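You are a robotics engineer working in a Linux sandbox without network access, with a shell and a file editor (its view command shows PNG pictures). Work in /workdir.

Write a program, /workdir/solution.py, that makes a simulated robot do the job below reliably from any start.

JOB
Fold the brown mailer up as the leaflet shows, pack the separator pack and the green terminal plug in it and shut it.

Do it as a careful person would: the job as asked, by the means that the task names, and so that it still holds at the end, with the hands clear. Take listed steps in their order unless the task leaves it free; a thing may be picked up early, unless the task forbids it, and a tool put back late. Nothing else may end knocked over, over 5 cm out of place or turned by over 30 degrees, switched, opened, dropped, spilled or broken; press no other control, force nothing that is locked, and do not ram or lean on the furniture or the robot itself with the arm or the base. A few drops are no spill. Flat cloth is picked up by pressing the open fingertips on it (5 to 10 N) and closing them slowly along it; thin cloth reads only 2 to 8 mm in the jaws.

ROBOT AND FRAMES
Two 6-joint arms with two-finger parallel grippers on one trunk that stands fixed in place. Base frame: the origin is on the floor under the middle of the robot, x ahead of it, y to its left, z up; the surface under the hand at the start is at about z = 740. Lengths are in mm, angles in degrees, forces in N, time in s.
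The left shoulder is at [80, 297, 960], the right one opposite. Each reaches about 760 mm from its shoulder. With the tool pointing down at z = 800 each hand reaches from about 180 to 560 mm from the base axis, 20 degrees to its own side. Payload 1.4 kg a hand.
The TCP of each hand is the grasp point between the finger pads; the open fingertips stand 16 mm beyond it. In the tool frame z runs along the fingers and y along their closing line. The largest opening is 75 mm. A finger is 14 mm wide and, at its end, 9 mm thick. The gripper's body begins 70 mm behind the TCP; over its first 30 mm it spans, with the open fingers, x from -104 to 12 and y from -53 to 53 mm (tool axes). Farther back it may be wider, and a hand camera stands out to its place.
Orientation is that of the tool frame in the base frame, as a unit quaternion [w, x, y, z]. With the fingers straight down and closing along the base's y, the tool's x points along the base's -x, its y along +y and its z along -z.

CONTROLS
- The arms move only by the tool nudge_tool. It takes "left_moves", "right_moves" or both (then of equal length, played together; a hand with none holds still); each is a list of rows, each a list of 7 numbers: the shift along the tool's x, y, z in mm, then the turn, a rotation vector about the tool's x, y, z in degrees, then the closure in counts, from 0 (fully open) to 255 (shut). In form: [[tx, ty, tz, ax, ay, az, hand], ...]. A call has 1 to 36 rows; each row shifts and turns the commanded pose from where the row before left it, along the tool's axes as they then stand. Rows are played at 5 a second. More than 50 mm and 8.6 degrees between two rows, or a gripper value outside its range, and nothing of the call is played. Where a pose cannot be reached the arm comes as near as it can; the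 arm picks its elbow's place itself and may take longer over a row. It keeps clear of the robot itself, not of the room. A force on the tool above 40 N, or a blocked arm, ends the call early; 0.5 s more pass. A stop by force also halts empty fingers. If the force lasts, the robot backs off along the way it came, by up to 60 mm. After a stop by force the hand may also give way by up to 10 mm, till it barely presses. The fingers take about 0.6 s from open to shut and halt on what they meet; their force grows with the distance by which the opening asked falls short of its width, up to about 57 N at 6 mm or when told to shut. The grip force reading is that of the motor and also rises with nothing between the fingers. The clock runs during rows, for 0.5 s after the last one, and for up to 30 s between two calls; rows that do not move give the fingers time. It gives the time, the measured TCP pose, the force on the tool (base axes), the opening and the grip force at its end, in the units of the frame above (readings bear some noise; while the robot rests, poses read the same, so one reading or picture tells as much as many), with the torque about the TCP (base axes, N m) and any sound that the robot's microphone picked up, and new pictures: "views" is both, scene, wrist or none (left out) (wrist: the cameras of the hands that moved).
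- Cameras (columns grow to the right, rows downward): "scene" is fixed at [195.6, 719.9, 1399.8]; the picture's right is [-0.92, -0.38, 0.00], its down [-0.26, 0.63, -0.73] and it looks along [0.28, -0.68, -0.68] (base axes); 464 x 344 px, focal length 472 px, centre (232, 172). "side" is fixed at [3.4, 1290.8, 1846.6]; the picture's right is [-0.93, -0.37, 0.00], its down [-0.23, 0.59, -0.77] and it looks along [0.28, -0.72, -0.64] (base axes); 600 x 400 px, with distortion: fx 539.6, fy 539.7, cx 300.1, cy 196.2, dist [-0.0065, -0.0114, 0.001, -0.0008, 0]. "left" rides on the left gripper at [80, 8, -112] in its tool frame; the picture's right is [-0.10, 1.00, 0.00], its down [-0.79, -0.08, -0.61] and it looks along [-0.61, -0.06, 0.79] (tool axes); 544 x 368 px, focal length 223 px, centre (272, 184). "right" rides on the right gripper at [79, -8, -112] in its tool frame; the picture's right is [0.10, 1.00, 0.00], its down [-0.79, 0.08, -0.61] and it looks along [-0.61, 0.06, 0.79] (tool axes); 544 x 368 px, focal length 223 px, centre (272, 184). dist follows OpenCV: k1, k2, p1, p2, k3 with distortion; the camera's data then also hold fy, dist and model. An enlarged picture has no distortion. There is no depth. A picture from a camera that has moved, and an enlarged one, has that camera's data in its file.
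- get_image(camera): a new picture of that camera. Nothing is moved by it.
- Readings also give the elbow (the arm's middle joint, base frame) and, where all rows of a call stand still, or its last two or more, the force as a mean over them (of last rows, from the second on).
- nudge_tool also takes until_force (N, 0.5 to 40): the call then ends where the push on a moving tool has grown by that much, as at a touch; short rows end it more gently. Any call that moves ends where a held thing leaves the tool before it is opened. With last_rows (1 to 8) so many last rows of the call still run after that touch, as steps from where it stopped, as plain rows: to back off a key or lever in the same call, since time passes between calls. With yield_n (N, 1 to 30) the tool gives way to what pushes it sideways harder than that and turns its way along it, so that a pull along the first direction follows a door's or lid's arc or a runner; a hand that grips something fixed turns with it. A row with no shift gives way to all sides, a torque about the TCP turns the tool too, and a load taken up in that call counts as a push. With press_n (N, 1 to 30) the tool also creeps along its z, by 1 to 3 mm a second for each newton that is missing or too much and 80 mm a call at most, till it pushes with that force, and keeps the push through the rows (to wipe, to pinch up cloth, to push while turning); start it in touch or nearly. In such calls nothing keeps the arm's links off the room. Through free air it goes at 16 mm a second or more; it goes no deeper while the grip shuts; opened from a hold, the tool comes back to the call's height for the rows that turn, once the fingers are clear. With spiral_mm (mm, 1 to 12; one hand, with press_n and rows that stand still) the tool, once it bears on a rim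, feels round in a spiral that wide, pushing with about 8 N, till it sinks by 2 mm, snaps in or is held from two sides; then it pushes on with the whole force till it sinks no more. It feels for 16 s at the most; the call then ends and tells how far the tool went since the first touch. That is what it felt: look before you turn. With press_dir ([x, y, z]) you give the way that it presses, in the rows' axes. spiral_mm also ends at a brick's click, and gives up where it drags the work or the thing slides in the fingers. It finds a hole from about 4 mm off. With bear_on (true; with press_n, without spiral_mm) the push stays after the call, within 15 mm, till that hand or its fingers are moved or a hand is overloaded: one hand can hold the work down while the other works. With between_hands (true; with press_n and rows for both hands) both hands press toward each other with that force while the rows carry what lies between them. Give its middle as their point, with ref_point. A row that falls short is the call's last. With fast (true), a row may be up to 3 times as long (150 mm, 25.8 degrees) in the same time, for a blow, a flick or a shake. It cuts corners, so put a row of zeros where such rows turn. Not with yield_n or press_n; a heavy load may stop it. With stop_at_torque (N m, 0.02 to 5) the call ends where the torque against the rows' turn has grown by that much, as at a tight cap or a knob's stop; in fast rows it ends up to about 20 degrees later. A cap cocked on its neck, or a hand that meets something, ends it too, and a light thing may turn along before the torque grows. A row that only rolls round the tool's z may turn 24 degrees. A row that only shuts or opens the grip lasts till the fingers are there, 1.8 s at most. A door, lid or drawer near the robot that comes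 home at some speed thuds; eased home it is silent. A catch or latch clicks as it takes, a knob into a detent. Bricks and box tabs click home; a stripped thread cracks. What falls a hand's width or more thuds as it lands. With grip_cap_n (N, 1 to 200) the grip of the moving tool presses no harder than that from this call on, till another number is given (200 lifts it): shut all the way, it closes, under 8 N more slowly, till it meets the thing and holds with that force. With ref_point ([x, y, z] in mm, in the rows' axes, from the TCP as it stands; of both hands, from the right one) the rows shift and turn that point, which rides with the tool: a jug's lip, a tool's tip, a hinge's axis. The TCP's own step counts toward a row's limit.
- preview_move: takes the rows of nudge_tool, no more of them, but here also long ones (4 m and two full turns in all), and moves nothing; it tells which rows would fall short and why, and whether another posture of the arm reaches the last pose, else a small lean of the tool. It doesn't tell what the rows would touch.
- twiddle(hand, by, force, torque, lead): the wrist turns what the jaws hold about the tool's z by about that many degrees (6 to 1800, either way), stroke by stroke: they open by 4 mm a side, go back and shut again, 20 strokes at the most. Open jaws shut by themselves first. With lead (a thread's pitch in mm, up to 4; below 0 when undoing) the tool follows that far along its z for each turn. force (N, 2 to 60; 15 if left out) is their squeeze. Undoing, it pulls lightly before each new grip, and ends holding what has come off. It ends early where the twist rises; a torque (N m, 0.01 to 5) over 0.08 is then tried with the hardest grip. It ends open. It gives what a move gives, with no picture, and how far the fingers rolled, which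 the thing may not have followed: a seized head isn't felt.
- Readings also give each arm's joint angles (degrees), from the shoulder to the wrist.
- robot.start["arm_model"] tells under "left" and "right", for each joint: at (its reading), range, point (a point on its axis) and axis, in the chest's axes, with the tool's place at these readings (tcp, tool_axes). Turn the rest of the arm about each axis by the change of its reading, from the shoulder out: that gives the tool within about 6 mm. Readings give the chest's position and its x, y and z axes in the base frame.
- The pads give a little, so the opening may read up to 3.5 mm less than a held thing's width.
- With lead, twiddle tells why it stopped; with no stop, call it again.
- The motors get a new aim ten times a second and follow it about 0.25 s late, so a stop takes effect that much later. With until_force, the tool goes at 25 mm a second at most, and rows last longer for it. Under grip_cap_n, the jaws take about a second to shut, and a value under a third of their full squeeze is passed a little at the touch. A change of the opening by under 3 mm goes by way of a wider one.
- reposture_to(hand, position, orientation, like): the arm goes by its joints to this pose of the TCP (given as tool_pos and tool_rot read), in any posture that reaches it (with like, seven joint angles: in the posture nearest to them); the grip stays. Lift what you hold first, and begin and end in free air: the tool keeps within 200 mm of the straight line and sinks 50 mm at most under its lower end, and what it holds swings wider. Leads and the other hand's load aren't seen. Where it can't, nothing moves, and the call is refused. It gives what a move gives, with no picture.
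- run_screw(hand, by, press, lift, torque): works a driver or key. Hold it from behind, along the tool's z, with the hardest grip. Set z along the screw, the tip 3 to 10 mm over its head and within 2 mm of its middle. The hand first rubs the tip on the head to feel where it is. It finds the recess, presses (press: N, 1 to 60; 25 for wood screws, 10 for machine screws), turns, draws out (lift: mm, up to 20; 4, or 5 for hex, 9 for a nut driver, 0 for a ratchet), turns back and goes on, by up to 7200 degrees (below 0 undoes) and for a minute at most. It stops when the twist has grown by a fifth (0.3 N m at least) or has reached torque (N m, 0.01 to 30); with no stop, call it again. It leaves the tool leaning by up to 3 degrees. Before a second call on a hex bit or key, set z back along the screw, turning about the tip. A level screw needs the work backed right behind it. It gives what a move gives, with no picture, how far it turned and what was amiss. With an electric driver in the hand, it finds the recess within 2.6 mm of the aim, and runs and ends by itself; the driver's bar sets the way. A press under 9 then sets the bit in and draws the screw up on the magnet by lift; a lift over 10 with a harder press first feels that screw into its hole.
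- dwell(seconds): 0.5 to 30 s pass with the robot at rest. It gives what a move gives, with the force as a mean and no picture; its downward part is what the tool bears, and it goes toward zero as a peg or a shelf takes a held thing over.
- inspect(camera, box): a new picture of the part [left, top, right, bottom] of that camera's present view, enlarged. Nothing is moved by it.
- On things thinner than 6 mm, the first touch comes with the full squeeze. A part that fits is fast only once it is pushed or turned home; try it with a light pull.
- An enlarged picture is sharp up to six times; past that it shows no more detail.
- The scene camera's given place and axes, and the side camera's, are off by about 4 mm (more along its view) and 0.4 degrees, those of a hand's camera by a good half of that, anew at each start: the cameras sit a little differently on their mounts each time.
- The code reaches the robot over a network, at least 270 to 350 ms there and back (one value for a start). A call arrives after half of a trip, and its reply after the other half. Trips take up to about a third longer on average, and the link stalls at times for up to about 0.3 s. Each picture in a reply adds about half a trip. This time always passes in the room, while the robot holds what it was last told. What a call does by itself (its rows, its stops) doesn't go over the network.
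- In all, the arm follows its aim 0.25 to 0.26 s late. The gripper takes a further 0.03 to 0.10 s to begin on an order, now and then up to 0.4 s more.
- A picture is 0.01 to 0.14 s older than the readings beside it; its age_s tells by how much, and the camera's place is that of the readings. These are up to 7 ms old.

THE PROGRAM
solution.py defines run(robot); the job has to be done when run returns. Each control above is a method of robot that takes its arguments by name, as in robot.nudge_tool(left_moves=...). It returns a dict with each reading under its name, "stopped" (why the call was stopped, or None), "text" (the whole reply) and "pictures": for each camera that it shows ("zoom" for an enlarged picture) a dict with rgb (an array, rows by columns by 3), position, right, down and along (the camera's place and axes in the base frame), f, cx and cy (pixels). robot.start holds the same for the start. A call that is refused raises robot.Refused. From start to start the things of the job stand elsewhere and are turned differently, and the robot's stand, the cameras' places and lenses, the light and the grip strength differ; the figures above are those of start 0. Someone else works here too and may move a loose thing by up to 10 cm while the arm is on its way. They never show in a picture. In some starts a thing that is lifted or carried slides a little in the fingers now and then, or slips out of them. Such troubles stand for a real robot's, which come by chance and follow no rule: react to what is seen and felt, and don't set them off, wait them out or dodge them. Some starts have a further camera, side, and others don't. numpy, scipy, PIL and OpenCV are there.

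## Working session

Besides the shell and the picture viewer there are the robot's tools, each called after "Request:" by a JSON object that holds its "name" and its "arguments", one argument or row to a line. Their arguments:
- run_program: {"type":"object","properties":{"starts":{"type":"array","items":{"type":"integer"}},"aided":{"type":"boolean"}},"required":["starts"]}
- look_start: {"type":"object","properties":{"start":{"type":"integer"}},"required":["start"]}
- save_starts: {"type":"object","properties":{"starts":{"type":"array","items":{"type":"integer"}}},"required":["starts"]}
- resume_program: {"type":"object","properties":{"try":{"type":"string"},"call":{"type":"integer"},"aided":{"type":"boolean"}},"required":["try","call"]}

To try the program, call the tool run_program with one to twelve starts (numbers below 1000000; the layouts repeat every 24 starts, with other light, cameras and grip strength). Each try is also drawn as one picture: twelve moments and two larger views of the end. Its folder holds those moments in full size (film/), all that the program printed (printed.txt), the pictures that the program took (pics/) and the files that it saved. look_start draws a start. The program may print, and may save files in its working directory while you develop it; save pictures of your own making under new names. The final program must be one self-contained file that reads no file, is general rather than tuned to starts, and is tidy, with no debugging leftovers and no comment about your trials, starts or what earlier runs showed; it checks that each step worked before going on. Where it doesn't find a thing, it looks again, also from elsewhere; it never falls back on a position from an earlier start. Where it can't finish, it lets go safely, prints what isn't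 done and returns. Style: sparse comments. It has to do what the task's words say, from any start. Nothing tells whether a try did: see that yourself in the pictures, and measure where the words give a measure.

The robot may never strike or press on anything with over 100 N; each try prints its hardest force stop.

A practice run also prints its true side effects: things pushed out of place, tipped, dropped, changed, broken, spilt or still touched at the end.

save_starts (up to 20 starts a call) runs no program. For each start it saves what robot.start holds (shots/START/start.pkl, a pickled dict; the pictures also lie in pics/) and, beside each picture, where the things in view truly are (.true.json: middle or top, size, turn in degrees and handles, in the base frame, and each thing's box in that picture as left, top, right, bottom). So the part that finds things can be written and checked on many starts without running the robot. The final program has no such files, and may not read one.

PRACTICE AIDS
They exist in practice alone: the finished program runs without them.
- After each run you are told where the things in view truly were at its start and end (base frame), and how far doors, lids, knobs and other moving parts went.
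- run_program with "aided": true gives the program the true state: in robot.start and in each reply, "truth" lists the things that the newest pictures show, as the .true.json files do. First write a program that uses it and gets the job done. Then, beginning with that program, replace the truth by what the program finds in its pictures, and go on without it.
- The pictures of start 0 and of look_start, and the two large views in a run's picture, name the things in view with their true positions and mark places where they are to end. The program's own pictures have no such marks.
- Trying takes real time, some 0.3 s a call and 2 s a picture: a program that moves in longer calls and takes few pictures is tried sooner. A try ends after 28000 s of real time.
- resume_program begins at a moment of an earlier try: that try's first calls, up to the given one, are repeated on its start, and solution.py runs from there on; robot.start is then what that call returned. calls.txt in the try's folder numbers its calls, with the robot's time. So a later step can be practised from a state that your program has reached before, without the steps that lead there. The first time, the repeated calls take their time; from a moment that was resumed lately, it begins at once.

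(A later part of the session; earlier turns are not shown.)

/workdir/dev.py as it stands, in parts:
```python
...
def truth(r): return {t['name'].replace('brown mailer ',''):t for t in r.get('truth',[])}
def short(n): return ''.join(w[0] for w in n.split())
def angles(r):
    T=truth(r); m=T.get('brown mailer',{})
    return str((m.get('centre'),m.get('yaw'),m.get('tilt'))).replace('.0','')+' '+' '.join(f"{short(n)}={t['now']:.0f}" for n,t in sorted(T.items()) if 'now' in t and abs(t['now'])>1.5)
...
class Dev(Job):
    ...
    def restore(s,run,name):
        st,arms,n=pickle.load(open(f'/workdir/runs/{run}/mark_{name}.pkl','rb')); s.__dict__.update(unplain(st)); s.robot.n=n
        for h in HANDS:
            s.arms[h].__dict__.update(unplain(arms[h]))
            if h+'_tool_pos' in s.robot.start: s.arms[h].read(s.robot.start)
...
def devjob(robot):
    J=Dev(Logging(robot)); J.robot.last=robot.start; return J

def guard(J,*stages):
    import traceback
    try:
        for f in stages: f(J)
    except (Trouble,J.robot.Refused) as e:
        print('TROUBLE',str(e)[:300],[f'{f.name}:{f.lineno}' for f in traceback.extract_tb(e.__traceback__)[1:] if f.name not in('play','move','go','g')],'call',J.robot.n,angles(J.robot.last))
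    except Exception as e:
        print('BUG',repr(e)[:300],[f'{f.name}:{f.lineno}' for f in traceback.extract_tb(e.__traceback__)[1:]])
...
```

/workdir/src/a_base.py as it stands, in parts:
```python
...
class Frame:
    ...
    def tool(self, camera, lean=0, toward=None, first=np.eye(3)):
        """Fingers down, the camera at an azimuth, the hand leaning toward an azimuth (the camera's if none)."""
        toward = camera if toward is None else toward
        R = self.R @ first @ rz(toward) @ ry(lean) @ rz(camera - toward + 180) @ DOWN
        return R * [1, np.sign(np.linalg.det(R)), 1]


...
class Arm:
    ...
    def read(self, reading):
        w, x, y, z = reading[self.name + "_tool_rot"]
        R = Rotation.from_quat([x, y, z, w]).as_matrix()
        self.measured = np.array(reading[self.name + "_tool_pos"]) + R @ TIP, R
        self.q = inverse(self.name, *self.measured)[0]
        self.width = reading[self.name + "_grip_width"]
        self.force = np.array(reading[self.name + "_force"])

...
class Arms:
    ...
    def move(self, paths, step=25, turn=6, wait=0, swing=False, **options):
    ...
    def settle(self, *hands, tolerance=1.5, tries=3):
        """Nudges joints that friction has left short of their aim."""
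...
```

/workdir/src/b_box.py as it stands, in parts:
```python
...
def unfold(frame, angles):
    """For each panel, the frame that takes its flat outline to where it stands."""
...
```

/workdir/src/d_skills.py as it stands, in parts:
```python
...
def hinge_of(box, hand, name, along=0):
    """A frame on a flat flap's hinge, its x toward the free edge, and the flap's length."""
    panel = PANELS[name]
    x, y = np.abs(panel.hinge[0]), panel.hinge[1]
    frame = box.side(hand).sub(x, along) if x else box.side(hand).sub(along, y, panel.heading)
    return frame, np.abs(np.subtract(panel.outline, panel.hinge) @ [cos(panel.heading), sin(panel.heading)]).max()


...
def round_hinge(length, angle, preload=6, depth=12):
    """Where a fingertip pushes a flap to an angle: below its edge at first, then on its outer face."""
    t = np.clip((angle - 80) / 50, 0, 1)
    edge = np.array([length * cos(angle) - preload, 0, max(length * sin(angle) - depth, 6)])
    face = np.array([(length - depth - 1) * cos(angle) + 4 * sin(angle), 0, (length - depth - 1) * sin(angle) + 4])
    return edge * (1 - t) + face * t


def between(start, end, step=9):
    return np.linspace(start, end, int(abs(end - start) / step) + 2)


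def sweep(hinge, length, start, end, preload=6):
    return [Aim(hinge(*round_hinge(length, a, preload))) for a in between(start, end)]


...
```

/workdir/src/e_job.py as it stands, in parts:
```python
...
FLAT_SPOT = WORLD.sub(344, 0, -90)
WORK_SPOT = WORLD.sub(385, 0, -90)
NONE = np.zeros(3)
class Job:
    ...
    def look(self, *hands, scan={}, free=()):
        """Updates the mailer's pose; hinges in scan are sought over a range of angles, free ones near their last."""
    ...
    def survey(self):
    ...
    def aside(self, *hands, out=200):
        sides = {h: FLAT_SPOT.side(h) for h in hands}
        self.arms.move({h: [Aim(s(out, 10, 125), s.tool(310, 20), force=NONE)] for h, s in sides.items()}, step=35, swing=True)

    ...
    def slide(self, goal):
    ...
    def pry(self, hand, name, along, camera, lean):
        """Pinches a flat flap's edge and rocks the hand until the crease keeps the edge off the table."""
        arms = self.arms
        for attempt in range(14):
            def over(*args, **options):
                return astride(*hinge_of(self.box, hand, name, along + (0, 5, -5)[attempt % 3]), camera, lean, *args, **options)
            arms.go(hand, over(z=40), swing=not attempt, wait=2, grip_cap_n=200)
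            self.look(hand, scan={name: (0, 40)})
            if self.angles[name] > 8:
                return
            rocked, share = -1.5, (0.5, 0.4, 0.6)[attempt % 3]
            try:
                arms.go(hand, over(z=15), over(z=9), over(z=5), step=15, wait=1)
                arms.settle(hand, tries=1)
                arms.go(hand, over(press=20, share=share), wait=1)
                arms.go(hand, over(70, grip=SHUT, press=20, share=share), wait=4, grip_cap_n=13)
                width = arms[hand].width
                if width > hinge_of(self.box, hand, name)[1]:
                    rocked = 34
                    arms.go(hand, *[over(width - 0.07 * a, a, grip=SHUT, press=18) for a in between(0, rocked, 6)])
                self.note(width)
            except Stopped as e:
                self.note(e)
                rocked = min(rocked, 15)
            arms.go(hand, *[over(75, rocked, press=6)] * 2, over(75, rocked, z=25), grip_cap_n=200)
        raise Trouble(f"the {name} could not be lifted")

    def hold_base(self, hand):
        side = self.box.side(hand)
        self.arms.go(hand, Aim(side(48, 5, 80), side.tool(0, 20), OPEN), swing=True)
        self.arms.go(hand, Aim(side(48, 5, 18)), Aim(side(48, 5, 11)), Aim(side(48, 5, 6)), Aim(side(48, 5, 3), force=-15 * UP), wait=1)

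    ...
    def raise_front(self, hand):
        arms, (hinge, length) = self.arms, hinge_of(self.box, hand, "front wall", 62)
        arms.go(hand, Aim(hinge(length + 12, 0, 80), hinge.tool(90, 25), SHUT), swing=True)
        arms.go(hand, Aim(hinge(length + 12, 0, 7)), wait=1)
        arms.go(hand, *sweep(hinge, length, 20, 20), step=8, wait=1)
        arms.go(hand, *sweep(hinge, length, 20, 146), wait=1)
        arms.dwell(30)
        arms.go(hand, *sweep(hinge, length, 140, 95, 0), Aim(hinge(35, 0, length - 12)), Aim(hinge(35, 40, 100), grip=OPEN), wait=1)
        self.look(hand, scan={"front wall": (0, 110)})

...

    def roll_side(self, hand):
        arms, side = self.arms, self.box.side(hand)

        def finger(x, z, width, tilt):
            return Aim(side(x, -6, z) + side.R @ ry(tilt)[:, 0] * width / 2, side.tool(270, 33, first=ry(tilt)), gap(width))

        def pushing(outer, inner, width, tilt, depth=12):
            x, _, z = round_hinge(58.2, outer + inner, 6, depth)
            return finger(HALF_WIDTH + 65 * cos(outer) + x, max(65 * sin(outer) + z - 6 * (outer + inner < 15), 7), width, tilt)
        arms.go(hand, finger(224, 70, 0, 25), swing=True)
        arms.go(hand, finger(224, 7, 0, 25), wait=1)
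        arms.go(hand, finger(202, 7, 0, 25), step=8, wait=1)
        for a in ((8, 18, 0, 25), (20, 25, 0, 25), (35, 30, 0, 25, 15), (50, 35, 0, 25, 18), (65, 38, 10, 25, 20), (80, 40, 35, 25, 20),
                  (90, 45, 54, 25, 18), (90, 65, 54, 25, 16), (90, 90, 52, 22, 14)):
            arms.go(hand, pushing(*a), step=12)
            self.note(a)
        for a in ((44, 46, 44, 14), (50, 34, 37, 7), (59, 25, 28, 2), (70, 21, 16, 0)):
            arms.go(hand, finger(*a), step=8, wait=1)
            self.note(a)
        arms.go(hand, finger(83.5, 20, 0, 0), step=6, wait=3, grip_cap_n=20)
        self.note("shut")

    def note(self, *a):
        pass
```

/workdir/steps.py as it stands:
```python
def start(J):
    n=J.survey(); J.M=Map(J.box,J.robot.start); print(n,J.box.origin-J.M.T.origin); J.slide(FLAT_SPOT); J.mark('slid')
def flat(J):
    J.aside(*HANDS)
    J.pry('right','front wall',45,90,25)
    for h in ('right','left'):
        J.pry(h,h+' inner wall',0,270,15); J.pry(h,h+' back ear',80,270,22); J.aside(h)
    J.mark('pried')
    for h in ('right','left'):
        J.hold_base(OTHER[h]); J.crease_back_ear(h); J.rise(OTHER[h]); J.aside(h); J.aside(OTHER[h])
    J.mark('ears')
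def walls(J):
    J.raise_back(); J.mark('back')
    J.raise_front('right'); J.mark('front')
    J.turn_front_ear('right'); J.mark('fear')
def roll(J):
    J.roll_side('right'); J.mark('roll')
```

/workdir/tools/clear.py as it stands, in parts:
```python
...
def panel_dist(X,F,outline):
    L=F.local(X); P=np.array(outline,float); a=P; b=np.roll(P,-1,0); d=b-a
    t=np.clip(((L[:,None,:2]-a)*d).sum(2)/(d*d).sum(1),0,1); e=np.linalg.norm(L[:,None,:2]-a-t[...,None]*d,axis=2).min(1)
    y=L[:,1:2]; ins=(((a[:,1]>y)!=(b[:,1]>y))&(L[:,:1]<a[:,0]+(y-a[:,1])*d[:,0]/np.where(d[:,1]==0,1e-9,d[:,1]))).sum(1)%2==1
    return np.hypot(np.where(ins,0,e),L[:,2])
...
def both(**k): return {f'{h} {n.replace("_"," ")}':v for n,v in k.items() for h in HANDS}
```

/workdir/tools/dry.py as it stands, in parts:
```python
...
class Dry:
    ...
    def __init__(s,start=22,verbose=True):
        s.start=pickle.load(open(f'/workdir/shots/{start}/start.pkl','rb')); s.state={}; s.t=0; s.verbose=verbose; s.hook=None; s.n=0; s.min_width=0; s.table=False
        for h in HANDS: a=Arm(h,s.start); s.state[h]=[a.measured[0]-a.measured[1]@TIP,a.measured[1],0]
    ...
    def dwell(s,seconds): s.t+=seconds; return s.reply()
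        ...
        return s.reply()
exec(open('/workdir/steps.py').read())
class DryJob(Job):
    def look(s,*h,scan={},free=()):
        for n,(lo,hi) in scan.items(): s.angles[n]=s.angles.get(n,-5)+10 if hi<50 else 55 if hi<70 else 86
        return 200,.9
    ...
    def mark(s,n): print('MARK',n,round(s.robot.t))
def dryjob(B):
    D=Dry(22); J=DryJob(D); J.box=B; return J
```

View /workdir/view/a.png

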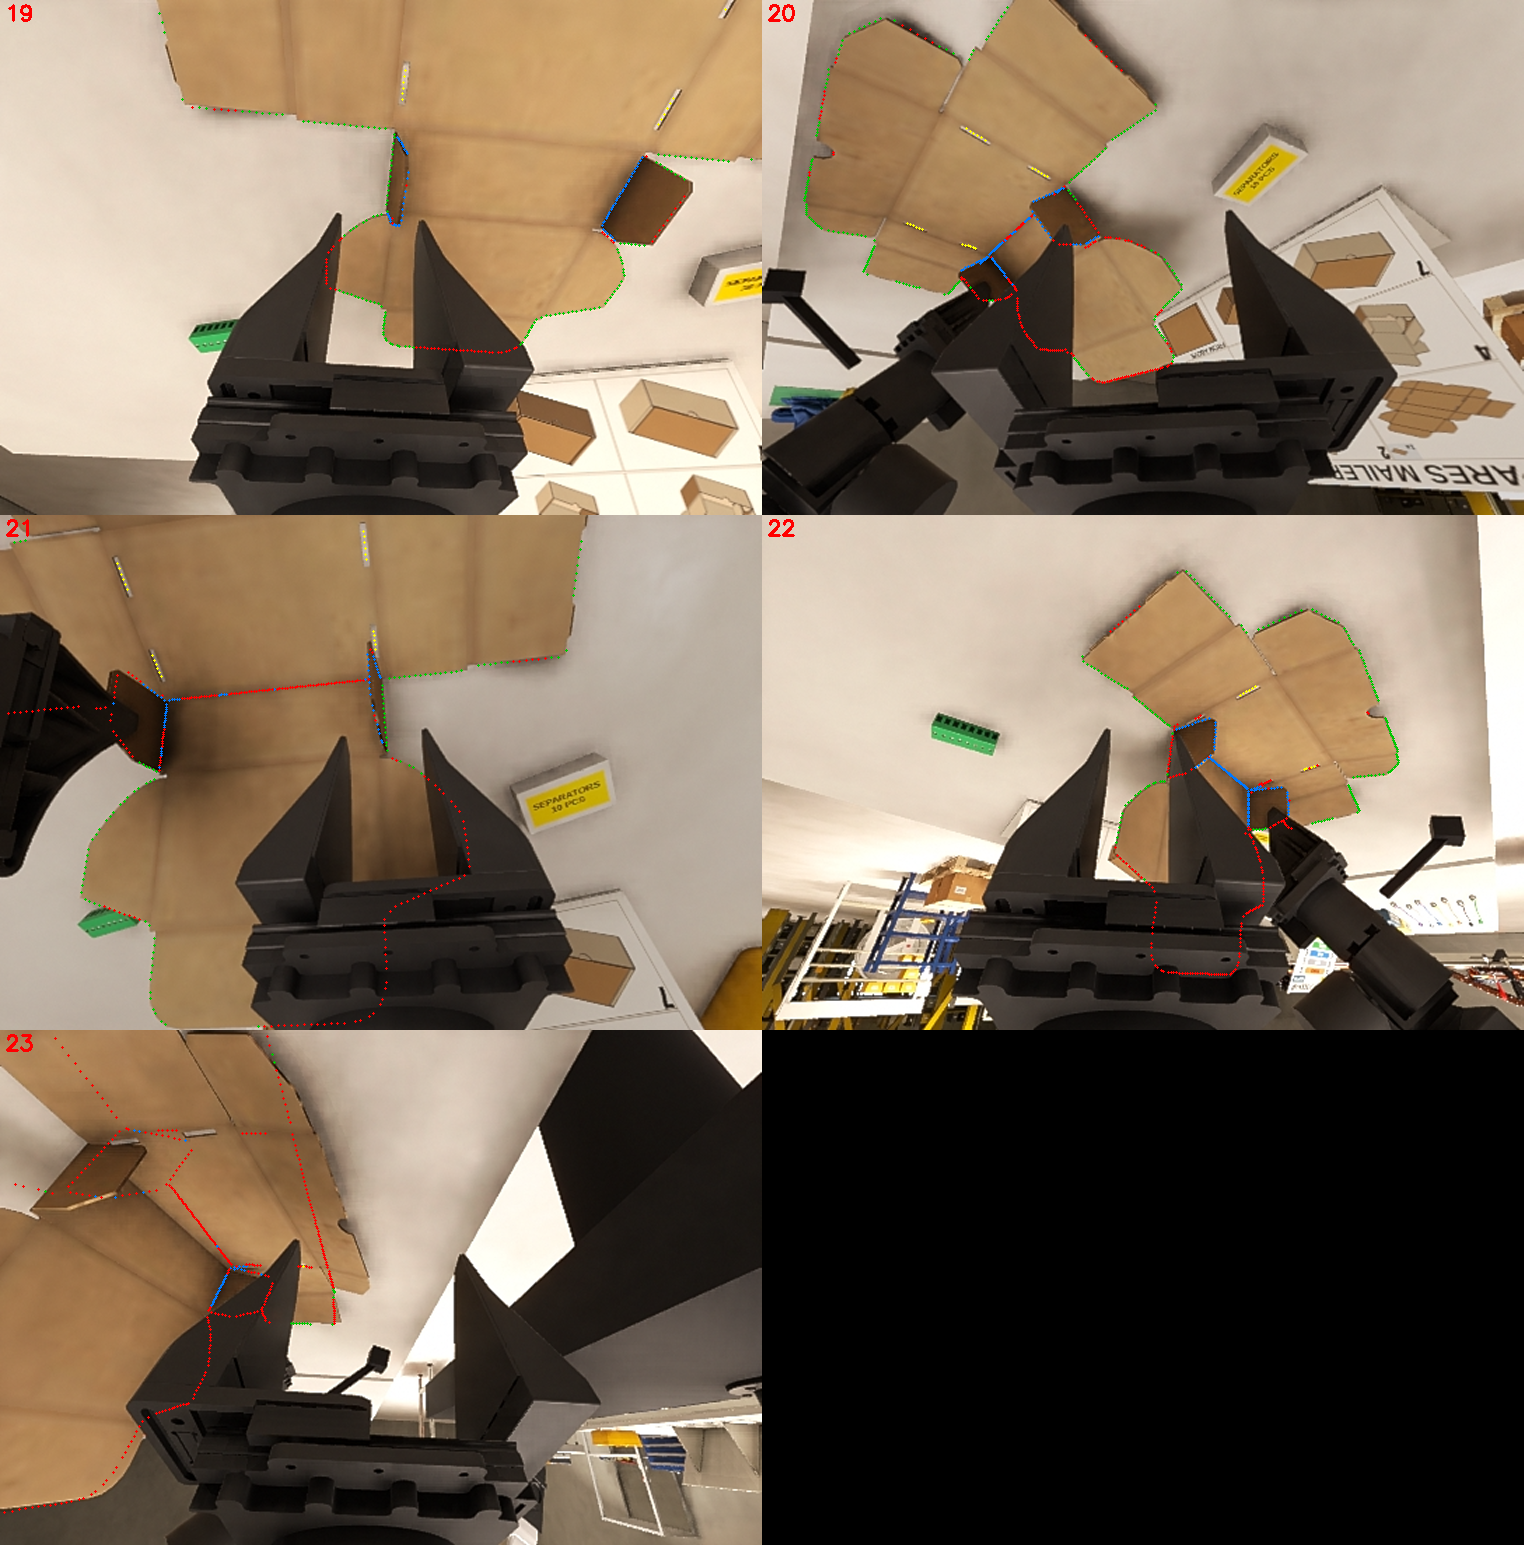

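View /workdir/runs/047_start22/film.png

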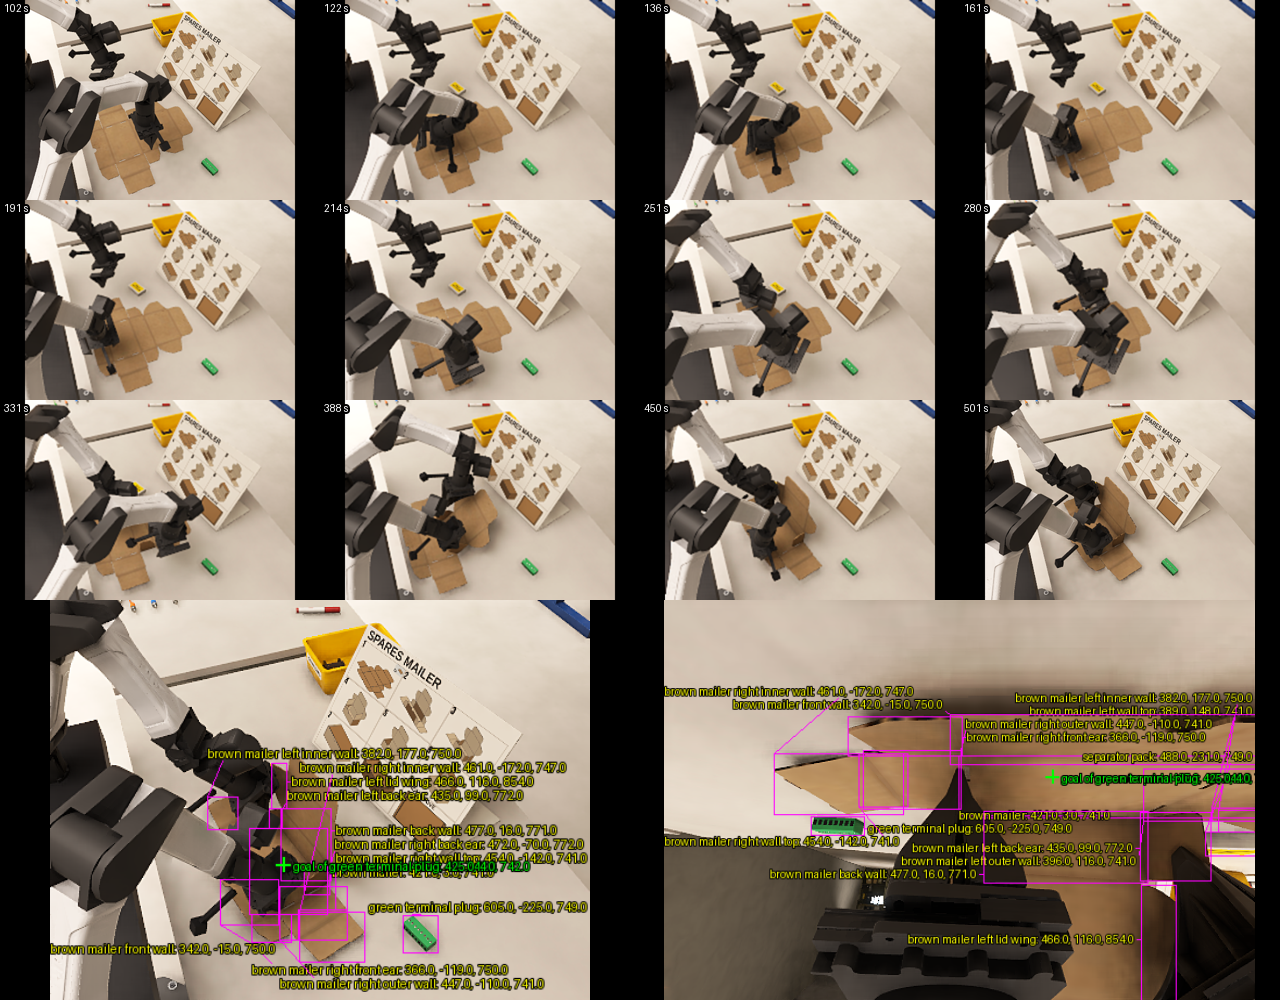

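```bash
cd /workdir
python3 - <<'E'
s=open('src/d_skills.py').read()
a=s.index('def sweep(')
s=s[:a]+'''def sweep(hinge, length, start, end, preload=6, width=0):
    return [Aim(hinge(*round_hinge(length, a, preload) - [width / 2, 0, 0])) for a in between(start, end)]


def on_back_ear(box, hand, wall, lean, spot, out=0, ear=90):
    """A hand that leans toward the robot, its tips at a spot of the back ear: up the wall and out from it."""
    side = box.side(hand)
    Q = rx(wall) @ ry(90 - ear) @ rx(lean - wall)
    p = side(83.4, HALF_DEPTH, CARD / 2) + side.R @ (rx(wall) @ ry(90 - ear) @ [0, *spot] + Q @ [0, 0, out])
    return Aim(p, side.tool(270, first=Q))
'''
open('src/d_skills.py','w').write(s)
s=open('src/e_job.py').read()
a=s.index('    def hold_base'); b=s.index('    def roll_side')
s=s[:a]+'''    def hold_base(self, hand, along=5):
        side = self.box.side(hand)
        self.arms.go(hand, Aim(side(44, along, 90), side.tool(0, 20), OPEN), swing=True)
        self.arms.go(hand, *[Aim(side(44, along, z)) for z in (18, 11, 6)], Aim(side(44, along, 3), force=-15 * UP), wait=1)

    def rise(self, hand, height=70):
        self.arms.go(hand, Aim(self.arms[hand].aim.p + 5 * UP, force=NONE), Aim(self.arms[hand].aim.p + height * UP))

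    def crease(self, hand, name, along, angle):
        """Bends a pried side flap with one fingertip."""
        arms, (hinge, length) = self.arms, hinge_of(self.box, hand, name, along)
        arms.go(hand, Aim(hinge(length + 14, 0, 70), hinge.tool(270, 30, 0), SHUT), Aim(hinge(length + 14, 0, 16)), Aim(hinge(length + 14, 0, 6)), wait=1)
        arms.go(hand, *sweep(hinge, length, 10, 10), step=8, wait=1)
        arms.go(hand, *sweep(hinge, length, 10, angle), wait=4)
        back = sweep(hinge, length, angle - 4, 0.55 * angle, 0)
        arms.go(hand, *back, Aim(back[-1].p + 35 * hinge.R[:, 0]), Aim(hinge(length, 10, 100), hinge.tool(270, 15, 0), OPEN), wait=1)
        self.look(hand, scan={name: (0, 120)})

    def raise_front(self, hand):
        arms, (hinge, length) = self.arms, hinge_of(self.box, hand, "front wall", 55)
        arms.go(hand, Aim(hinge(length - 29, 0, 80), hinge.tool(90, 25), OPEN), swing=True)
        arms.go(hand, Aim(hinge(length - 29, 0, 18)), Aim(hinge(length - 29, 0, 7)), wait=1)
        arms.go(hand, *sweep(hinge, length, 10, 10, 8, 75), step=8, wait=1)
        arms.go(hand, *sweep(hinge, length, 10, 150, 8, 75), wait=1)
        self.note("over")
        arms.dwell(30)
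        arms.go(hand, *sweep(hinge, length, 140, 95, 0, 75), Aim(hinge(-10, 0, length - 12)), Aim(hinge(-10, 40, 100)), wait=1)
        self.look(hand, scan={"front wall": (0, 110)})

    def turn_front_ear(self, hand):
        arms, side = self.arms, self.box.side(hand)
        corner = side.sub(83.4, -HALF_DEPTH - 35 * cos(self.angles["front wall"]))

        def behind(a, z=32, off=6):
            return Aim(corner(39 * cos(a) + off * sin(a), 39 * sin(a) - off * cos(a), z))
        arms.go(hand, behind(0, 90, 18)._replace(R=side.tool(0, 25), grip=SHUT), behind(0, off=18), wait=1)
        arms.go(hand, *map(behind, between(0, 165)), wait=8)
        self.note("over")
        arms.go(hand, *map(behind, between(160, 60)), behind(45, off=12), Aim(side(130, -40, 110), grip=OPEN), wait=1)
        self.look(hand, scan={hand + " front ear": (0, 120)}, free=["front wall"])

    def grip_back_ear(self, hand, lean, spot):
        def on(out):
            return on_back_ear(self.box, hand, self.angles.get("back wall", 0), lean, spot, out, min(self.angles[hand + " back ear"], 90))
        self.arms.go(hand, on(85)._replace(grip=gap(36)), swing=True, wait=2)
        self.look(hand, free=[hand + " back ear", "back wall"])
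        self.arms.go(hand, on(25), on(0), step=15, wait=1)
        self.arms.settle(hand)
        self.arms.go(hand, Aim(grip=SHUT), wait=3)

    def raise_back(self):
        arms, high, low = self.arms, (22, 26), (1, 38)
        self.grip_back_ear("right", 0, high)
        arms.go("right", *[on_back_ear(self.box, "right", a, a * 0.8, high)._replace(force=-2 * UP) for a in between(0, 58, 6)], wait=1)
        self.angles["back wall"] = 52
        self.look("left", scan={"back wall": (30, 65)})
        self.grip_back_ear("left", 0, low)
        wall = self.angles["back wall"]
        self.note("both")
        arms.go("right", Aim(grip=gap(30), force=NONE), on_back_ear(self.box, "right", wall, 40, high, 60))
        self.aside("right")
        arms.go("left", *[on_back_ear(self.box, "left", a, a - wall, low)._replace(force=-2 * UP) for a in between(wall, 86, 5)],
                on_back_ear(self.box, "left", 90, 38, low, ear=84)._replace(force=-16 * UP), wait=1)
        self.angles.update({"back wall": 90, "left back ear": 84})
        self.look("right", free=["back wall", "lid", "right back ear"])

'''+s[b:]
s=s.replace('''        arms.go(hand, finger(224, 70, 0, 25), swing=True)
        arms.go(hand, finger(224, 7, 0, 25), wait=1)
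        arms.go(hand, finger(202, 7, 0, 25), step=8, wait=1)
        for a in ((8, 18, 0, 25), (20, 25, 0, 25), (35, 30, 0, 25, 15), (50, 35, 0, 25, 18), (65, 38, 10, 25, 20), (80, 40, 35, 25, 20),
                  (90, 45, 54, 25, 18),''','''        arms.go(hand, finger(215, 80, 0, 35), swing=True)
        arms.go(hand, finger(215, 14, 0, 35), wait=1)
        for a in ((0, 40, 0, 35, 20), (10, 40, 0, 35, 20), (22, 40, 0, 35, 20), (35, 40, 0, 30, 20), (50, 40, 0, 25, 20), (65, 42, 10, 25, 20), (80, 45, 35, 25, 20),
                  (90, 50, 54, 25, 18),''')
open('src/e_job.py','w').write(s)
open('steps.py','w').write('''def start(J):
    n=J.survey(); J.M=Map(J.box,J.robot.start); print(n,J.box.origin-J.M.T.origin); J.slide(FLAT_SPOT); J.mark('slid')
def flat(J):
    J.aside(*HANDS)
    J.pry('right','front wall',45,90,25)
    for h in ('right','left'):
        J.pry(h,h+' inner wall',0,270,15); J.pry(h,h+' back ear',80,270,22); J.aside(h)
    J.mark('pried')
def ears(J):
    for h in ('left','right'):
        J.hold_base(OTHER[h]); J.crease(h,h+' back ear',84,182); J.crease(h,h+' inner wall',0,85); J.rise(OTHER[h])
        if h=='left': J.aside(*HANDS)
    J.mark('ears')
def front(J):
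    J.hold_base('left',62); J.raise_front('right'); J.mark('front')
    J.turn_front_ear('right'); J.rise('left'); J.aside(*HANDS); J.mark('fear')
def walls(J):
    J.raise_back(); J.mark('back')
def roll(J):
    J.roll_side('right'); J.mark('roll')
''')
s=open('tools/dry.py').read()
s=s.replace("for n,(lo,hi) in scan.items(): s.angles[n]=s.angles.get(n,-5)+10 if hi<50 else 55 if hi<70 else 86","for n,(lo,hi) in scan.items(): s.angles[n]=s.angles.get(n,-5)+10 if hi<50 else 52 if hi<70 else 42 if 'inner' in n else 80 if n=='front wall' else 92")
s+='''
def touches(J,lim=3,skip=()):
    def hook(h,X,L,bad):
        Fs=unfold(J.box,J.angles); near=np.linalg.norm(X-J.box.origin,axis=1)<330; X,L=X[near][::2],L[near][::2]
        for n,p in PANELS.items():
            if Fs[n].R[2,2]<.97 and len(X):
                d=panel_dist(X,Fs[n],p.outline); i=np.argmin(d)
                if d[i]<lim: bad[f'{h[0]}:{L[i][:4]}-{short(n)}']=d[i]
    J.robot.hook=hook
'''
open('tools/dry.py','w').write(s)
E
cat > /tmp/t.py <<'E'
exec(open('/workdir/tools/dry.py').read())
J=dryjob(WORLD.sub(340,8,-90)); J.angles={'front wall':14,**both(inner_wall=15,back_ear=18)}; J.robot.verbose=False; J.aside(*HANDS); J.robot.verbose=True; touches(J)
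for f in (ears,front,walls,roll): f(J)
E
python3 /tmp/t.py 2>&1 | uniq | cut -c1-200
```

```text
DRY ['ears:11', 'crease:127'] {'l:f0--lbe': 0}
DRY ['ears:11', 'crease:128'] {'l:f0--lbe': 0}
DRY ['ears:11', 'crease:127'] {'l:f0--liw': 0}
DRY ['ears:11', 'crease:128'] {'l:f0--liw': 0}
DRY ['ears:11', 'hold_base:118'] {'l:f2+-lbe': 0}
DRY ['ears:11', 'crease:127'] {'r:f0+-rbe': 1}
DRY ['ears:11', 'crease:128'] {'r:f0+-rbe': 1}
DRY ['ears:11', 'crease:127'] {'r:f0+-riw': 0}
DRY ['ears:11', 'crease:128'] {'r:f0+-riw': 0}
MARK ears 84
DRY ['front:15', 'hold_base:118'] {'l:f1+-lbe': 0, 'l:f2+-lbe': 0}
DRY ['front:15', 'raise_front:135'] {'l:f2+-lbe': 0}
DRY ['front:15', 'raise_front:136'] {'l:f2+-lbe': 0, 'gap body-f2-': 24}
DRY ['front:15', 'raise_front:137'] {'l:f2+-lbe': 0, 'gap body-f2-': 6}
DRY ['front:15', 'raise_front:138'] {'l:f2+-lbe': 0, 'gap body-f2-': 6, 'gap lug-f2-': 16}
DRY ['front:15', 'raise_front:141'] {'l:f2+-lbe': 0, 'gap lug-f2-': 23}
MARK front 136
DRY ['front:16', 'turn_front_ear:150'] {'l:f2+-lbe': 0}
DRY ['front:16', 'turn_front_ear:151'] {'l:f2+-lbe': 0, 'r:f0--rfe': 0, 'gap lug-body': 25, 'gap body-f2-': 27, 'gap body-f1-': 30}
DRY ['front:16', 'turn_front_ear:153'] {'l:f2+-lbe': 0, 'gap body-f2-': 26, 'gap lug-body': 25}
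DRY ['front:16', 'rise:121'] {'l:f1+-lbe': 0}
MARK fear 156
DRY ['raise_back:167', 'grip_back_ear:163'] {'r:f0+-rbe': 0}
DRY ['walls:18', 'raise_back:168'] {'r:f0+-rbe': 0}
DRY ['raise_back:171', 'grip_back_ear:159'] {'r:f0+-rbe': 0}
DRY ['raise_back:171', 'grip_back_ear:161'] {'r:f0+-rbe': 0}
DRY ['grip_back_ear:162', 'settle:312'] {'r:f0+-rbe': 0}
DRY ['raise_back:171', 'grip_back_ear:163'] {'l:f1+-lbe': 0, 'r:f0+-rbe': 0}
DRY ['walls:18', 'raise_back:174'] {'l:f1+-lbe': 0, 'rBAR': 178}
DRY ['raise_back:175', 'aside:43'] {'l:f1+-lbe': 0}
DRY ['walls:18', 'raise_back:176'] {'l:f0--lbe': 1, 'l:f1--lbe': 0, 'lBAR': 140, 'l:f2--fw': 0, 'l:f2+-lfe': 0, 'l:body-fw': 0, 'l:f1--lfe': 0}
MARK back 191
DRY ['roll:20', 'roll_side:190'] {'lBAR': 140, 'l:body-fw': 0, 'l:f1--lfe': 0, 'rBAR': 170}
DRY ['roll:20', 'roll_side:191'] {'lBAR': 140, 'l:body-fw': 0, 'l:f1--lfe': 0, 'rBAR': 165}
DRY ['roll:20', 'roll_side:194'] {'lBAR': 140, 'l:body-fw': 0, 'l:f1--lfe': 0, 'rBAR': 168, 'r:f0+-riw': 0}
DRY ['roll:20', 'roll_side:194'] {'lBAR': 140, 'l:body-fw': 0, 'l:f1--lfe': 0, 'rBAR': 174}
DRY ['roll:20', 'roll_side:194'] {'lBAR': 140, 'l:body-fw': 0, 'l:f1--lfe': 0, 'rBAR': 173}
DRY ['roll:20', 'roll_side:194'] {'lBAR': 140, 'l:body-fw': 0, 'l:f1--lfe': 0}
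DRY ['roll:20', 'roll_side:194'] {'lBAR': 140, 'l:body-fw': 0, 'l:f1--lfe': 0, 'rBAR': 179}
DRY ['roll:20', 'roll_side:194'] {'lBAR': 140, 'l:body-fw': 0, 'l:f1--lfe': 0, 'rBAR': 173}
DRY ['roll:20', 'roll_side:194'] {'lBAR': 140, 'l:body-fw': 0, 'l:f1--lfe': 0, 'rBAR': 172}
DRY ['roll:20', 'roll_side:197'] {'lBAR': 140, 'l:body-fw': 0, 'l:f1--lfe': 0, 'rBAR': 169}
DRY ['roll:20', 'roll_side:199'] {'lBAR': 140, 'l:body-fw': 0, 'l:f1--lfe': 0, 'rBAR': 172, 'r:f0+-rfe': 0, 'r:f0+-rbe': 3}
MARK roll 222
```

```bash
cd /workdir && python3 - <<'E'
s=open('src/e_job.py').read()
s=s.replace('''        self.note("both")
''','''        arms.move({"left": [on_back_ear(WORK_SPOT, "left", wall, 0, low)], "right": [on_back_ear(WORK_SPOT, "right", wall, 46, high)._replace(force=NONE)]},
                  step=8, turn=1.5, wait=1)
        self.box = WORK_SPOT
        self.note("both")
''').replace('"right", wall, 40, high, 60','"right", wall, 46, high, 60').replace('side(44, along','side(42, along').replace("side.tool(0, 20), OPEN), swing","side.tool(0, 18), OPEN), swing")
s=s.replace('"front wall", 55)','"front wall", 62)').replace("hinge.tool(90, 25), OPEN","hinge.tool(90, 30), OPEN")
open('src/e_job.py','w').write(s)
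s=open('tools/dry.py').read()
s+='''
def dryrun(B,angles,*stages,setup=None):
    global JOINT_STIFFNESS
    import io,contextlib
    K=JOINT_STIFFNESS.copy()
    for ff in (1,0):
        JOINT_STIFFNESS=K*(1 if ff else 1e6); J=dryjob(B); J.angles=dict(angles); J.robot.verbose=False; J.aside(*HANDS)
        if setup: setup(J)
        J.robot.verbose=True; out=io.StringIO()
        if not ff: touches(J)
        with contextlib.redirect_stdout(out):
            try:
                for f in stages: f(J)
            except Trouble as e:
                import traceback; print('TROUBLE',e,[f'{f.name}:{f.lineno}' for f in traceback.extract_tb(e.__traceback__)[1:] if f.name not in('play','move','go','g')])
        last=None
        for l in out.getvalue().splitlines():
            if l.startswith('DRY'):
                d=eval(l[l.index('{'):]); d={k:v for k,v in d.items() if ('BAR' in k or 'margin' in k)==bool(ff) and not ':f0' in k and (not k.startswith('gap') or v<22)}
                if d and d!=last: print(l[:l.index('{')],d)
                last=d
            elif not ff or 'TROUBLE' in l: print(l)
    JOINT_STIFFNESS=K
'''
open('tools/dry.py','w').write(s)
E
cat > /tmp/t.py <<'E'
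exec(open('/workdir/tools/dry.py').read())
dryrun(WORLD.sub(340,8,-90),{'front wall':14,**both(inner_wall=15,back_ear=18)},ears,front,walls,roll)
E
python3 /tmp/t.py 2>&1 | uniq | cut -c1-200
```

```text
DRY ['walls:18', 'raise_back:179']  {'lBAR': 180}
MARK ears 84
DRY ['front:15', 'raise_front:137']  {'gap f2--f2-': 17}
DRY ['front:15', 'raise_front:138']  {'gap f2--f2-': 17, 'gap body-f2-': 1, 'gap lug-f2-': 5, 'gap lug-body': 3, 'r:f1--rbe': 1}
DRY ['front:15', 'raise_front:141']  {'gap body-f2-': 2, 'gap lug-f2-': 8}
MARK front 136
DRY ['front:16', 'turn_front_ear:151']  {'gap body-body': 1}
MARK fear 156
DRY ['raise_back:171', 'grip_back_ear:163']  {'l:f1+-lbe': 0}
DRY ['walls:18', 'raise_back:173']  {'l:body-l': 1, 'l:body-llw': 1, 'l:f2--l': 0, 'l:body-tf': 1, 'l:f2+-llw': 0, 'l:f1--l': 0, 'l:lug-tf': 0, 'r:f1+-rbe': 0}
DRY ['walls:18', 'raise_back:177']  {'l:f1--lbe': 0}
MARK back 194
DRY ['roll:20', 'roll_side:193']  {'l:f1+-lbe': 0}
DRY ['roll:20', 'roll_side:202']  {'l:f1+-lbe': 0, 'r:f1+-rfe': 0}
MARK roll 225
```

```bash
cd /workdir && python3 - <<'E'
s=open('src/e_job.py').read()
s=s.replace("def hold_base(self, hand, along=5):","def hold_base(self, hand, along, lean):").replace("side.tool(0, 18), OPEN), swing","side.tool(0, lean), OPEN), swing").replace('side(42, along','side(46, along')
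open('src/e_job.py','w').write(s)
s=open('steps.py').read()
a=s.index('def ears'); b=s.index('def walls')
s=s[:a]+'''def front(J):
    J.hold_base('left',62,33); J.raise_front('right'); J.mark('front')
    J.turn_front_ear('right'); J.mark('fear')
def ears(J):
    for h in ('right','left'):
        if h=='left': J.hold_base('right',14,15)
        J.crease(h,h+' back ear',84,182); J.crease(h,h+' inner wall',0,85); J.rise(OTHER[h]); J.aside(*HANDS)
    J.mark('ears')
'''+s[b:]
open('steps.py','w').write(s)
E
sed -i 's/ears,front,walls/front,ears,walls/' /tmp/t.py; python3 /tmp/t.py 2>&1 | uniq | cut -c1-200; cat > solution.py <<'E'
exec(open('/workdir/dev.py').read())
def run(robot):
    J=devjob(robot); J.restore('047_start22','pried'); print(angles(robot.start)); guard(J,front,ears,walls,roll)
E
```

```text
DRY ['walls:18', 'raise_back:179']  {'lBAR': 180}
MARK front 55
DRY ['front:11', 'turn_front_ear:151']  {'gap body-body': 11}
MARK fear 70
DRY ['ears:15', 'crease:128']  {'gap body-body': 18}
DRY ['ears:15', 'crease:130']  {'gap body-body': 16}
MARK ears 149
DRY ['raise_back:171', 'grip_back_ear:163']  {'l:f1+-lbe': 0}
DRY ['walls:18', 'raise_back:173']  {'l:body-l': 1, 'l:body-llw': 1, 'l:f2--l': 0, 'l:body-tf': 1, 'l:f2+-llw': 0, 'l:f1--l': 0, 'l:lug-tf': 0, 'r:f1+-rbe': 0}
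DRY ['walls:18', 'raise_back:177']  {'l:f1--lbe': 0}
MARK back 187
DRY ['roll:20', 'roll_side:193']  {'l:f1+-lbe': 0}
DRY ['roll:20', 'roll_side:202']  {'l:f1+-lbe': 0, 'r:f1+-rfe': 0}
MARK roll 217
```

```bash
cd /workdir && sed -i 's/_replace(R=side.tool(0, 25), grip=SHUT), behind(0, off=18)/_replace(R=side.tool(0, 33), grip=SHUT), behind(0, off=18)/' src/e_job.py && cat >> dev.py <<'E'
def retruth(J):
    "after a resume: take the state from the truth"
    r=J.robot.get_image(camera='scene'); T=truth(r)
    for h in HANDS: T.update(truth(J.robot.get_image(camera=h)))
    r={'truth':list(T.values())}; J.box=J.M(r); J.angles.update({n:t['now'] for n,t in T.items() if 'now' in t}); print('START',angles(r))
E
cat > solution.py <<'E'
exec(open('/workdir/dev.py').read())
def fix(J):
    if min(J.angles.get(n,0) for n in ['front wall','left inner wall','right inner wall','left back ear','right back ear'])<8: flat(J)
def run(robot):
    J=devjob(robot); J.restore('047_start22','pried'); guard(J,retruth,fix,front,ears,walls,roll)
E
```

```text
(no output)
```

Request:
{"name": "resume_program", "arguments": {
  "try": "047_start22",
  "call": 261,
  "aided": true
}}

```text
start 22: the program ran to its end; ended at 390 s after 71 calls; force stops 0; side effects: spares box back is still touched; picture: runs/048_start22/film.png
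truly, at the start (base frame, mm): brown mailer middle [365.0, -53.0, 741.0], turned -98.0 degrees; separator pack middle [488.0, 231.0, 749.0], turned 111.0 degrees; brown mailer inside top [369.0, -54.0, 742.0], turned -98.0 degrees; green terminal plug middle [605.0, -225.0, 749.0], turned -74.0 degrees; brown mailer left front ear middle [298.0, 64.0, 741.0], turned to -0.0 degrees (shut 90.0, open 0.0); brown mailer left wall top middle [385.0, 94.0, 741.0], turned to 0.0 degrees (shut 90.0, open 0.0); brown mailer left outer wall middle [381.0, 62.0, 741.0], turned to -0.0 degrees (shut 90.0, open 0.0); brown mailer left inner wall middle [389.0, 125.0, 741.0], turned to 0.0 degrees (shut 90.0, open 0.0); brown mailer front wall middle [283.0, -42.0, 741.0], turned to 0.0 degrees (shut 90.0, open 0.0); brown mailer left back ear middle [461.0, 42.0, 741.0], turned to 0.0 degrees (shut 90.0, open 0.0); brown mailer back wall middle [448.0, -64.0, 741.0], turned to -0.0 degrees (shut 90.0, open 0.0); brown mailer left lid wing middle [544.0, 23.0, 741.0], turned to 0.0 degrees (shut 90.0, open 0.0); brown mailer right front ear middle [269.0, -148.0, 741.0], turned to -0.0 degrees (shut 90.0, open 0.0); brown mailer right outer wall middle [349.0, -168.0, 741.0], turned to -0.0 degrees (shut 90.0, open 0.0); brown mailer lid middle [529.0, -76.0, 741.0], turned to -0.0 degrees (shut 90.0, open 0.0); brown mailer right inner wall middle [340.0, -231.0, 741.0], turned to 0.0 degrees (shut 90.0, open 0.0)
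truly, at the end (base frame, mm): brown mailer middle [410.0, 0.0, 741.0], turned -69.0 degrees; separator pack middle [488.0, 231.0, 749.0], turned 111.0 degrees; brown mailer inside top [413.0, 1.0, 742.0], turned -69.0 degrees; green terminal plug middle [605.0, -225.0, 749.0], turned -74.0 degrees; brown mailer left back ear middle [447.0, 129.0, 741.0], turned to 0.1 degrees (shut 90.0, open 0.0); brown mailer back wall middle [488.0, 30.0, 741.0], turned to 0.1 degrees (shut 90.0, open 0.0); brown mailer left outer wall middle [368.0, 108.0, 741.0], turned to 0.1 degrees (shut 90.0, open 0.0); brown mailer left lid wing middle [529.0, 154.0, 741.0], turned to 0.3 degrees (shut 90.0, open 0.0); brown mailer left wall top middle [356.0, 138.0, 741.0], turned to 0.5 degrees (shut 90.0, open 0.0); brown mailer lid middle [564.0, 60.0, 741.0], turned to 0.0 degrees (shut 90.0, open 0.0); brown mailer left inner wall middle [345.0, 167.0, 748.0], turned to 13.1 degrees (shut 90.0, open 0.0); brown mailer right front ear middle [375.0, -128.0, 755.0], turned to 0.2 degrees (shut 90.0, open 0.0); brown mailer left front ear middle [298.0, 71.0, 755.0], turned to 0.1 degrees (shut 90.0, open 0.0); brown mailer front wall middle [336.0, -29.0, 755.0], turned to 28.9 degrees (shut 90.0, open 0.0); brown mailer right inner wall middle [475.0, -167.0, 746.0], turned to 9.8 degrees (shut 90.0, open 0.0); brown mailer right back ear middle [524.0, -69.0, 748.0], turned to 17.2 degrees (shut 90.0, open 0.0)
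truly, parts that move: brown mailer left front ear turns from 90 (shut) to 0 (open) degrees: -0 at the start, -0 to 0.2 on the way, 0.1 at the end; brown mailer left wall top turns from 90 (shut) to 0 (open) degrees: 0 at the start, -0.8 to 6.2 on the way, 0.5 at the end; brown mailer left outer wall turns from 90 (shut) to 0 (open) degrees: -0 at the start, -0.2 to 0.4 on the way, 0.1 at the end; brown mailer left inner wall turns from 90 (shut) to 0 (open) degrees: 0 at the start, -0.1 to 37.4 on the way, 13.1 at the end; brown mailer front wall turns from 90 (shut) to 0 (open) degrees: 0 at the start, 0 to 105.4 on the way, 28.9 at the end; brown mailer left back ear turns from 90 (shut) to 0 (open) degrees: 0 at the start, -0.1 to 0.4 on the way, 0.1 at the end; brown mailer back wall turns from 90 (shut) to 0 (open) degrees: -0 at the start, -1 to 0.2 on the way, 0.1 at the end; brown mailer left lid wing turns from 90 (shut) to 0 (open) degrees: 0 at the start, 0 to 0.3 on the way, 0.3 at the end
START ([419, -5, 741], -67, 0) fw=29
L17 r 164 0.99 err[-3.5  0.9] 0.2 | fw=27 | ([419, -5, 741], -67, 0) fw=29
L18 r 179 0.98 err[1. 2.] -0.3 | riw=1 | ([419, -5, 741], -67, 0) fw=29
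   63.9 ([419, -7, 741], -66, 0) fw=29 riw=31 rwt=8 w 74.9 55.8
L19 r 161 0.97 err[-0.1  0.6] -0.1 | riw=11 | ([418, -4, 741], -67, 0) fw=29 riw=10
L20 r 156 0.90 err[-0.5  2.3] -0.4 | rbe=1 | ([418, -4, 741], -67, 0) fw=29 riw=10
   61.6 ([418, -6, 741], -67, 0) fw=29 rbe=44 riw=10 w 74.9 50.7
L21 r 139 0.86 err[-1.   4.4] -0.8 | rbe=16 | ([413, -1, 741], -67, 0) rbe=17 riw=10
L22 l 171 0.97 err[ 0.8 -1.2] -0.6 | liw=1 | ([413, -1, 741], -67, 0) fw=29 riw=10
   65.2 ([410, 0, 741], -68, 0) fw=29 liw=37 lwt=6 riw=10 w 59.2 75.2
L23 l 166 0.97 err[-0.2  1. ] 0.4 | liw=15 | ([411, -3, 741], -69, 0) fw=29 liw=13 riw=10
L24 l 161 0.99 err[ 1.7 -1.3] 0.2 | lbe=1 | ([411, -3, 741], -69, 0) fw=29 liw=13 riw=10
   66.5 ([410, 0, 741], -69, 0) fw=29 liw=13 rbe=17 riw=10 w 41.3 75.2
TROUBLE the left hand cannot reach [444. 102. 788.] ['fix:3', 'flat:7', 'pry:112', 'commands:221'] call 332 ([410, 0, 741], -69, 0) fw=29 liw=13 rbe=17 riw=10
```

```bash
cd /workdir
python3 - <<'E'
s=open('src/e_job.py').read()
s=s.replace("def hold_base(self, hand, along, lean):","def hold(self, hand, out, along, lean):").replace('side(46, along','side(out, along')
s=s.replace("            if self.angles[name] > 8:\n","            if self.enough(name, attempt):\n")
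s=s.replace("    def note(self, *a):","    def enough(self, name, attempt):\n        return self.angles[name] > 8\n\n    def note(self, *a):")
s=s.replace("rocked = 34","rocked = 30")
open('src/e_job.py','w').write(s)
s=open('steps.py').read()
a=s.index('def flat'); b=s.index('def walls')
s=s[:a]+'''def flat(J):
    J.aside(*HANDS)
    for h in ('left','right'):
        J.hold(OTHER[h],125,0,30)
        J.pry(h,h+' inner wall',5,270,15); J.pry(h,h+' back ear',80,270,22)
        if h=='left': J.rise('right'); J.aside(*HANDS)
    J.pry('right','front wall',45,90,25); J.rise('left'); J.aside(*HANDS)
    J.mark('pried')
def front(J):
    J.hold('left',46,62,33); J.raise_front('right'); J.mark('front')
    J.turn_front_ear('right'); J.mark('fear')
def ears(J):
    for h in ('right','left'):
        if h=='left': J.hold('right',46,14,15)
        J.crease(h,h+' back ear',84,182); J.crease(h,h+' inner wall',0,85); J.rise(OTHER[h]); J.aside(*HANDS)
    J.mark('ears')
'''+s[b:]
open('steps.py','w').write(s)
E
cat > /tmp/t.py <<'E'
exec(open('/workdir/tools/dry.py').read())
dryrun(WORLD.sub(344,0,-90),{},flat,setup=lambda J:setattr(J.robot,'min_width',66))
E
python3 /tmp/t.py 2>&1 | uniq | cut -c1-200; cat > solution.py <<'E'
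exec(open('/workdir/dev.py').read())
def run(robot):
    J=devjob(robot); J.restore('042_start22','slid')
    Dev.enough=lambda s,name,k: s.angles[name]>8 and k>=(5 if name=='front wall' else 3)
    guard(J,flat,front,ears,walls,roll)
E
```

```text
DRY ['flat:9', 'pry:102']  {'rBAR': 161}
MARK pried 123
```

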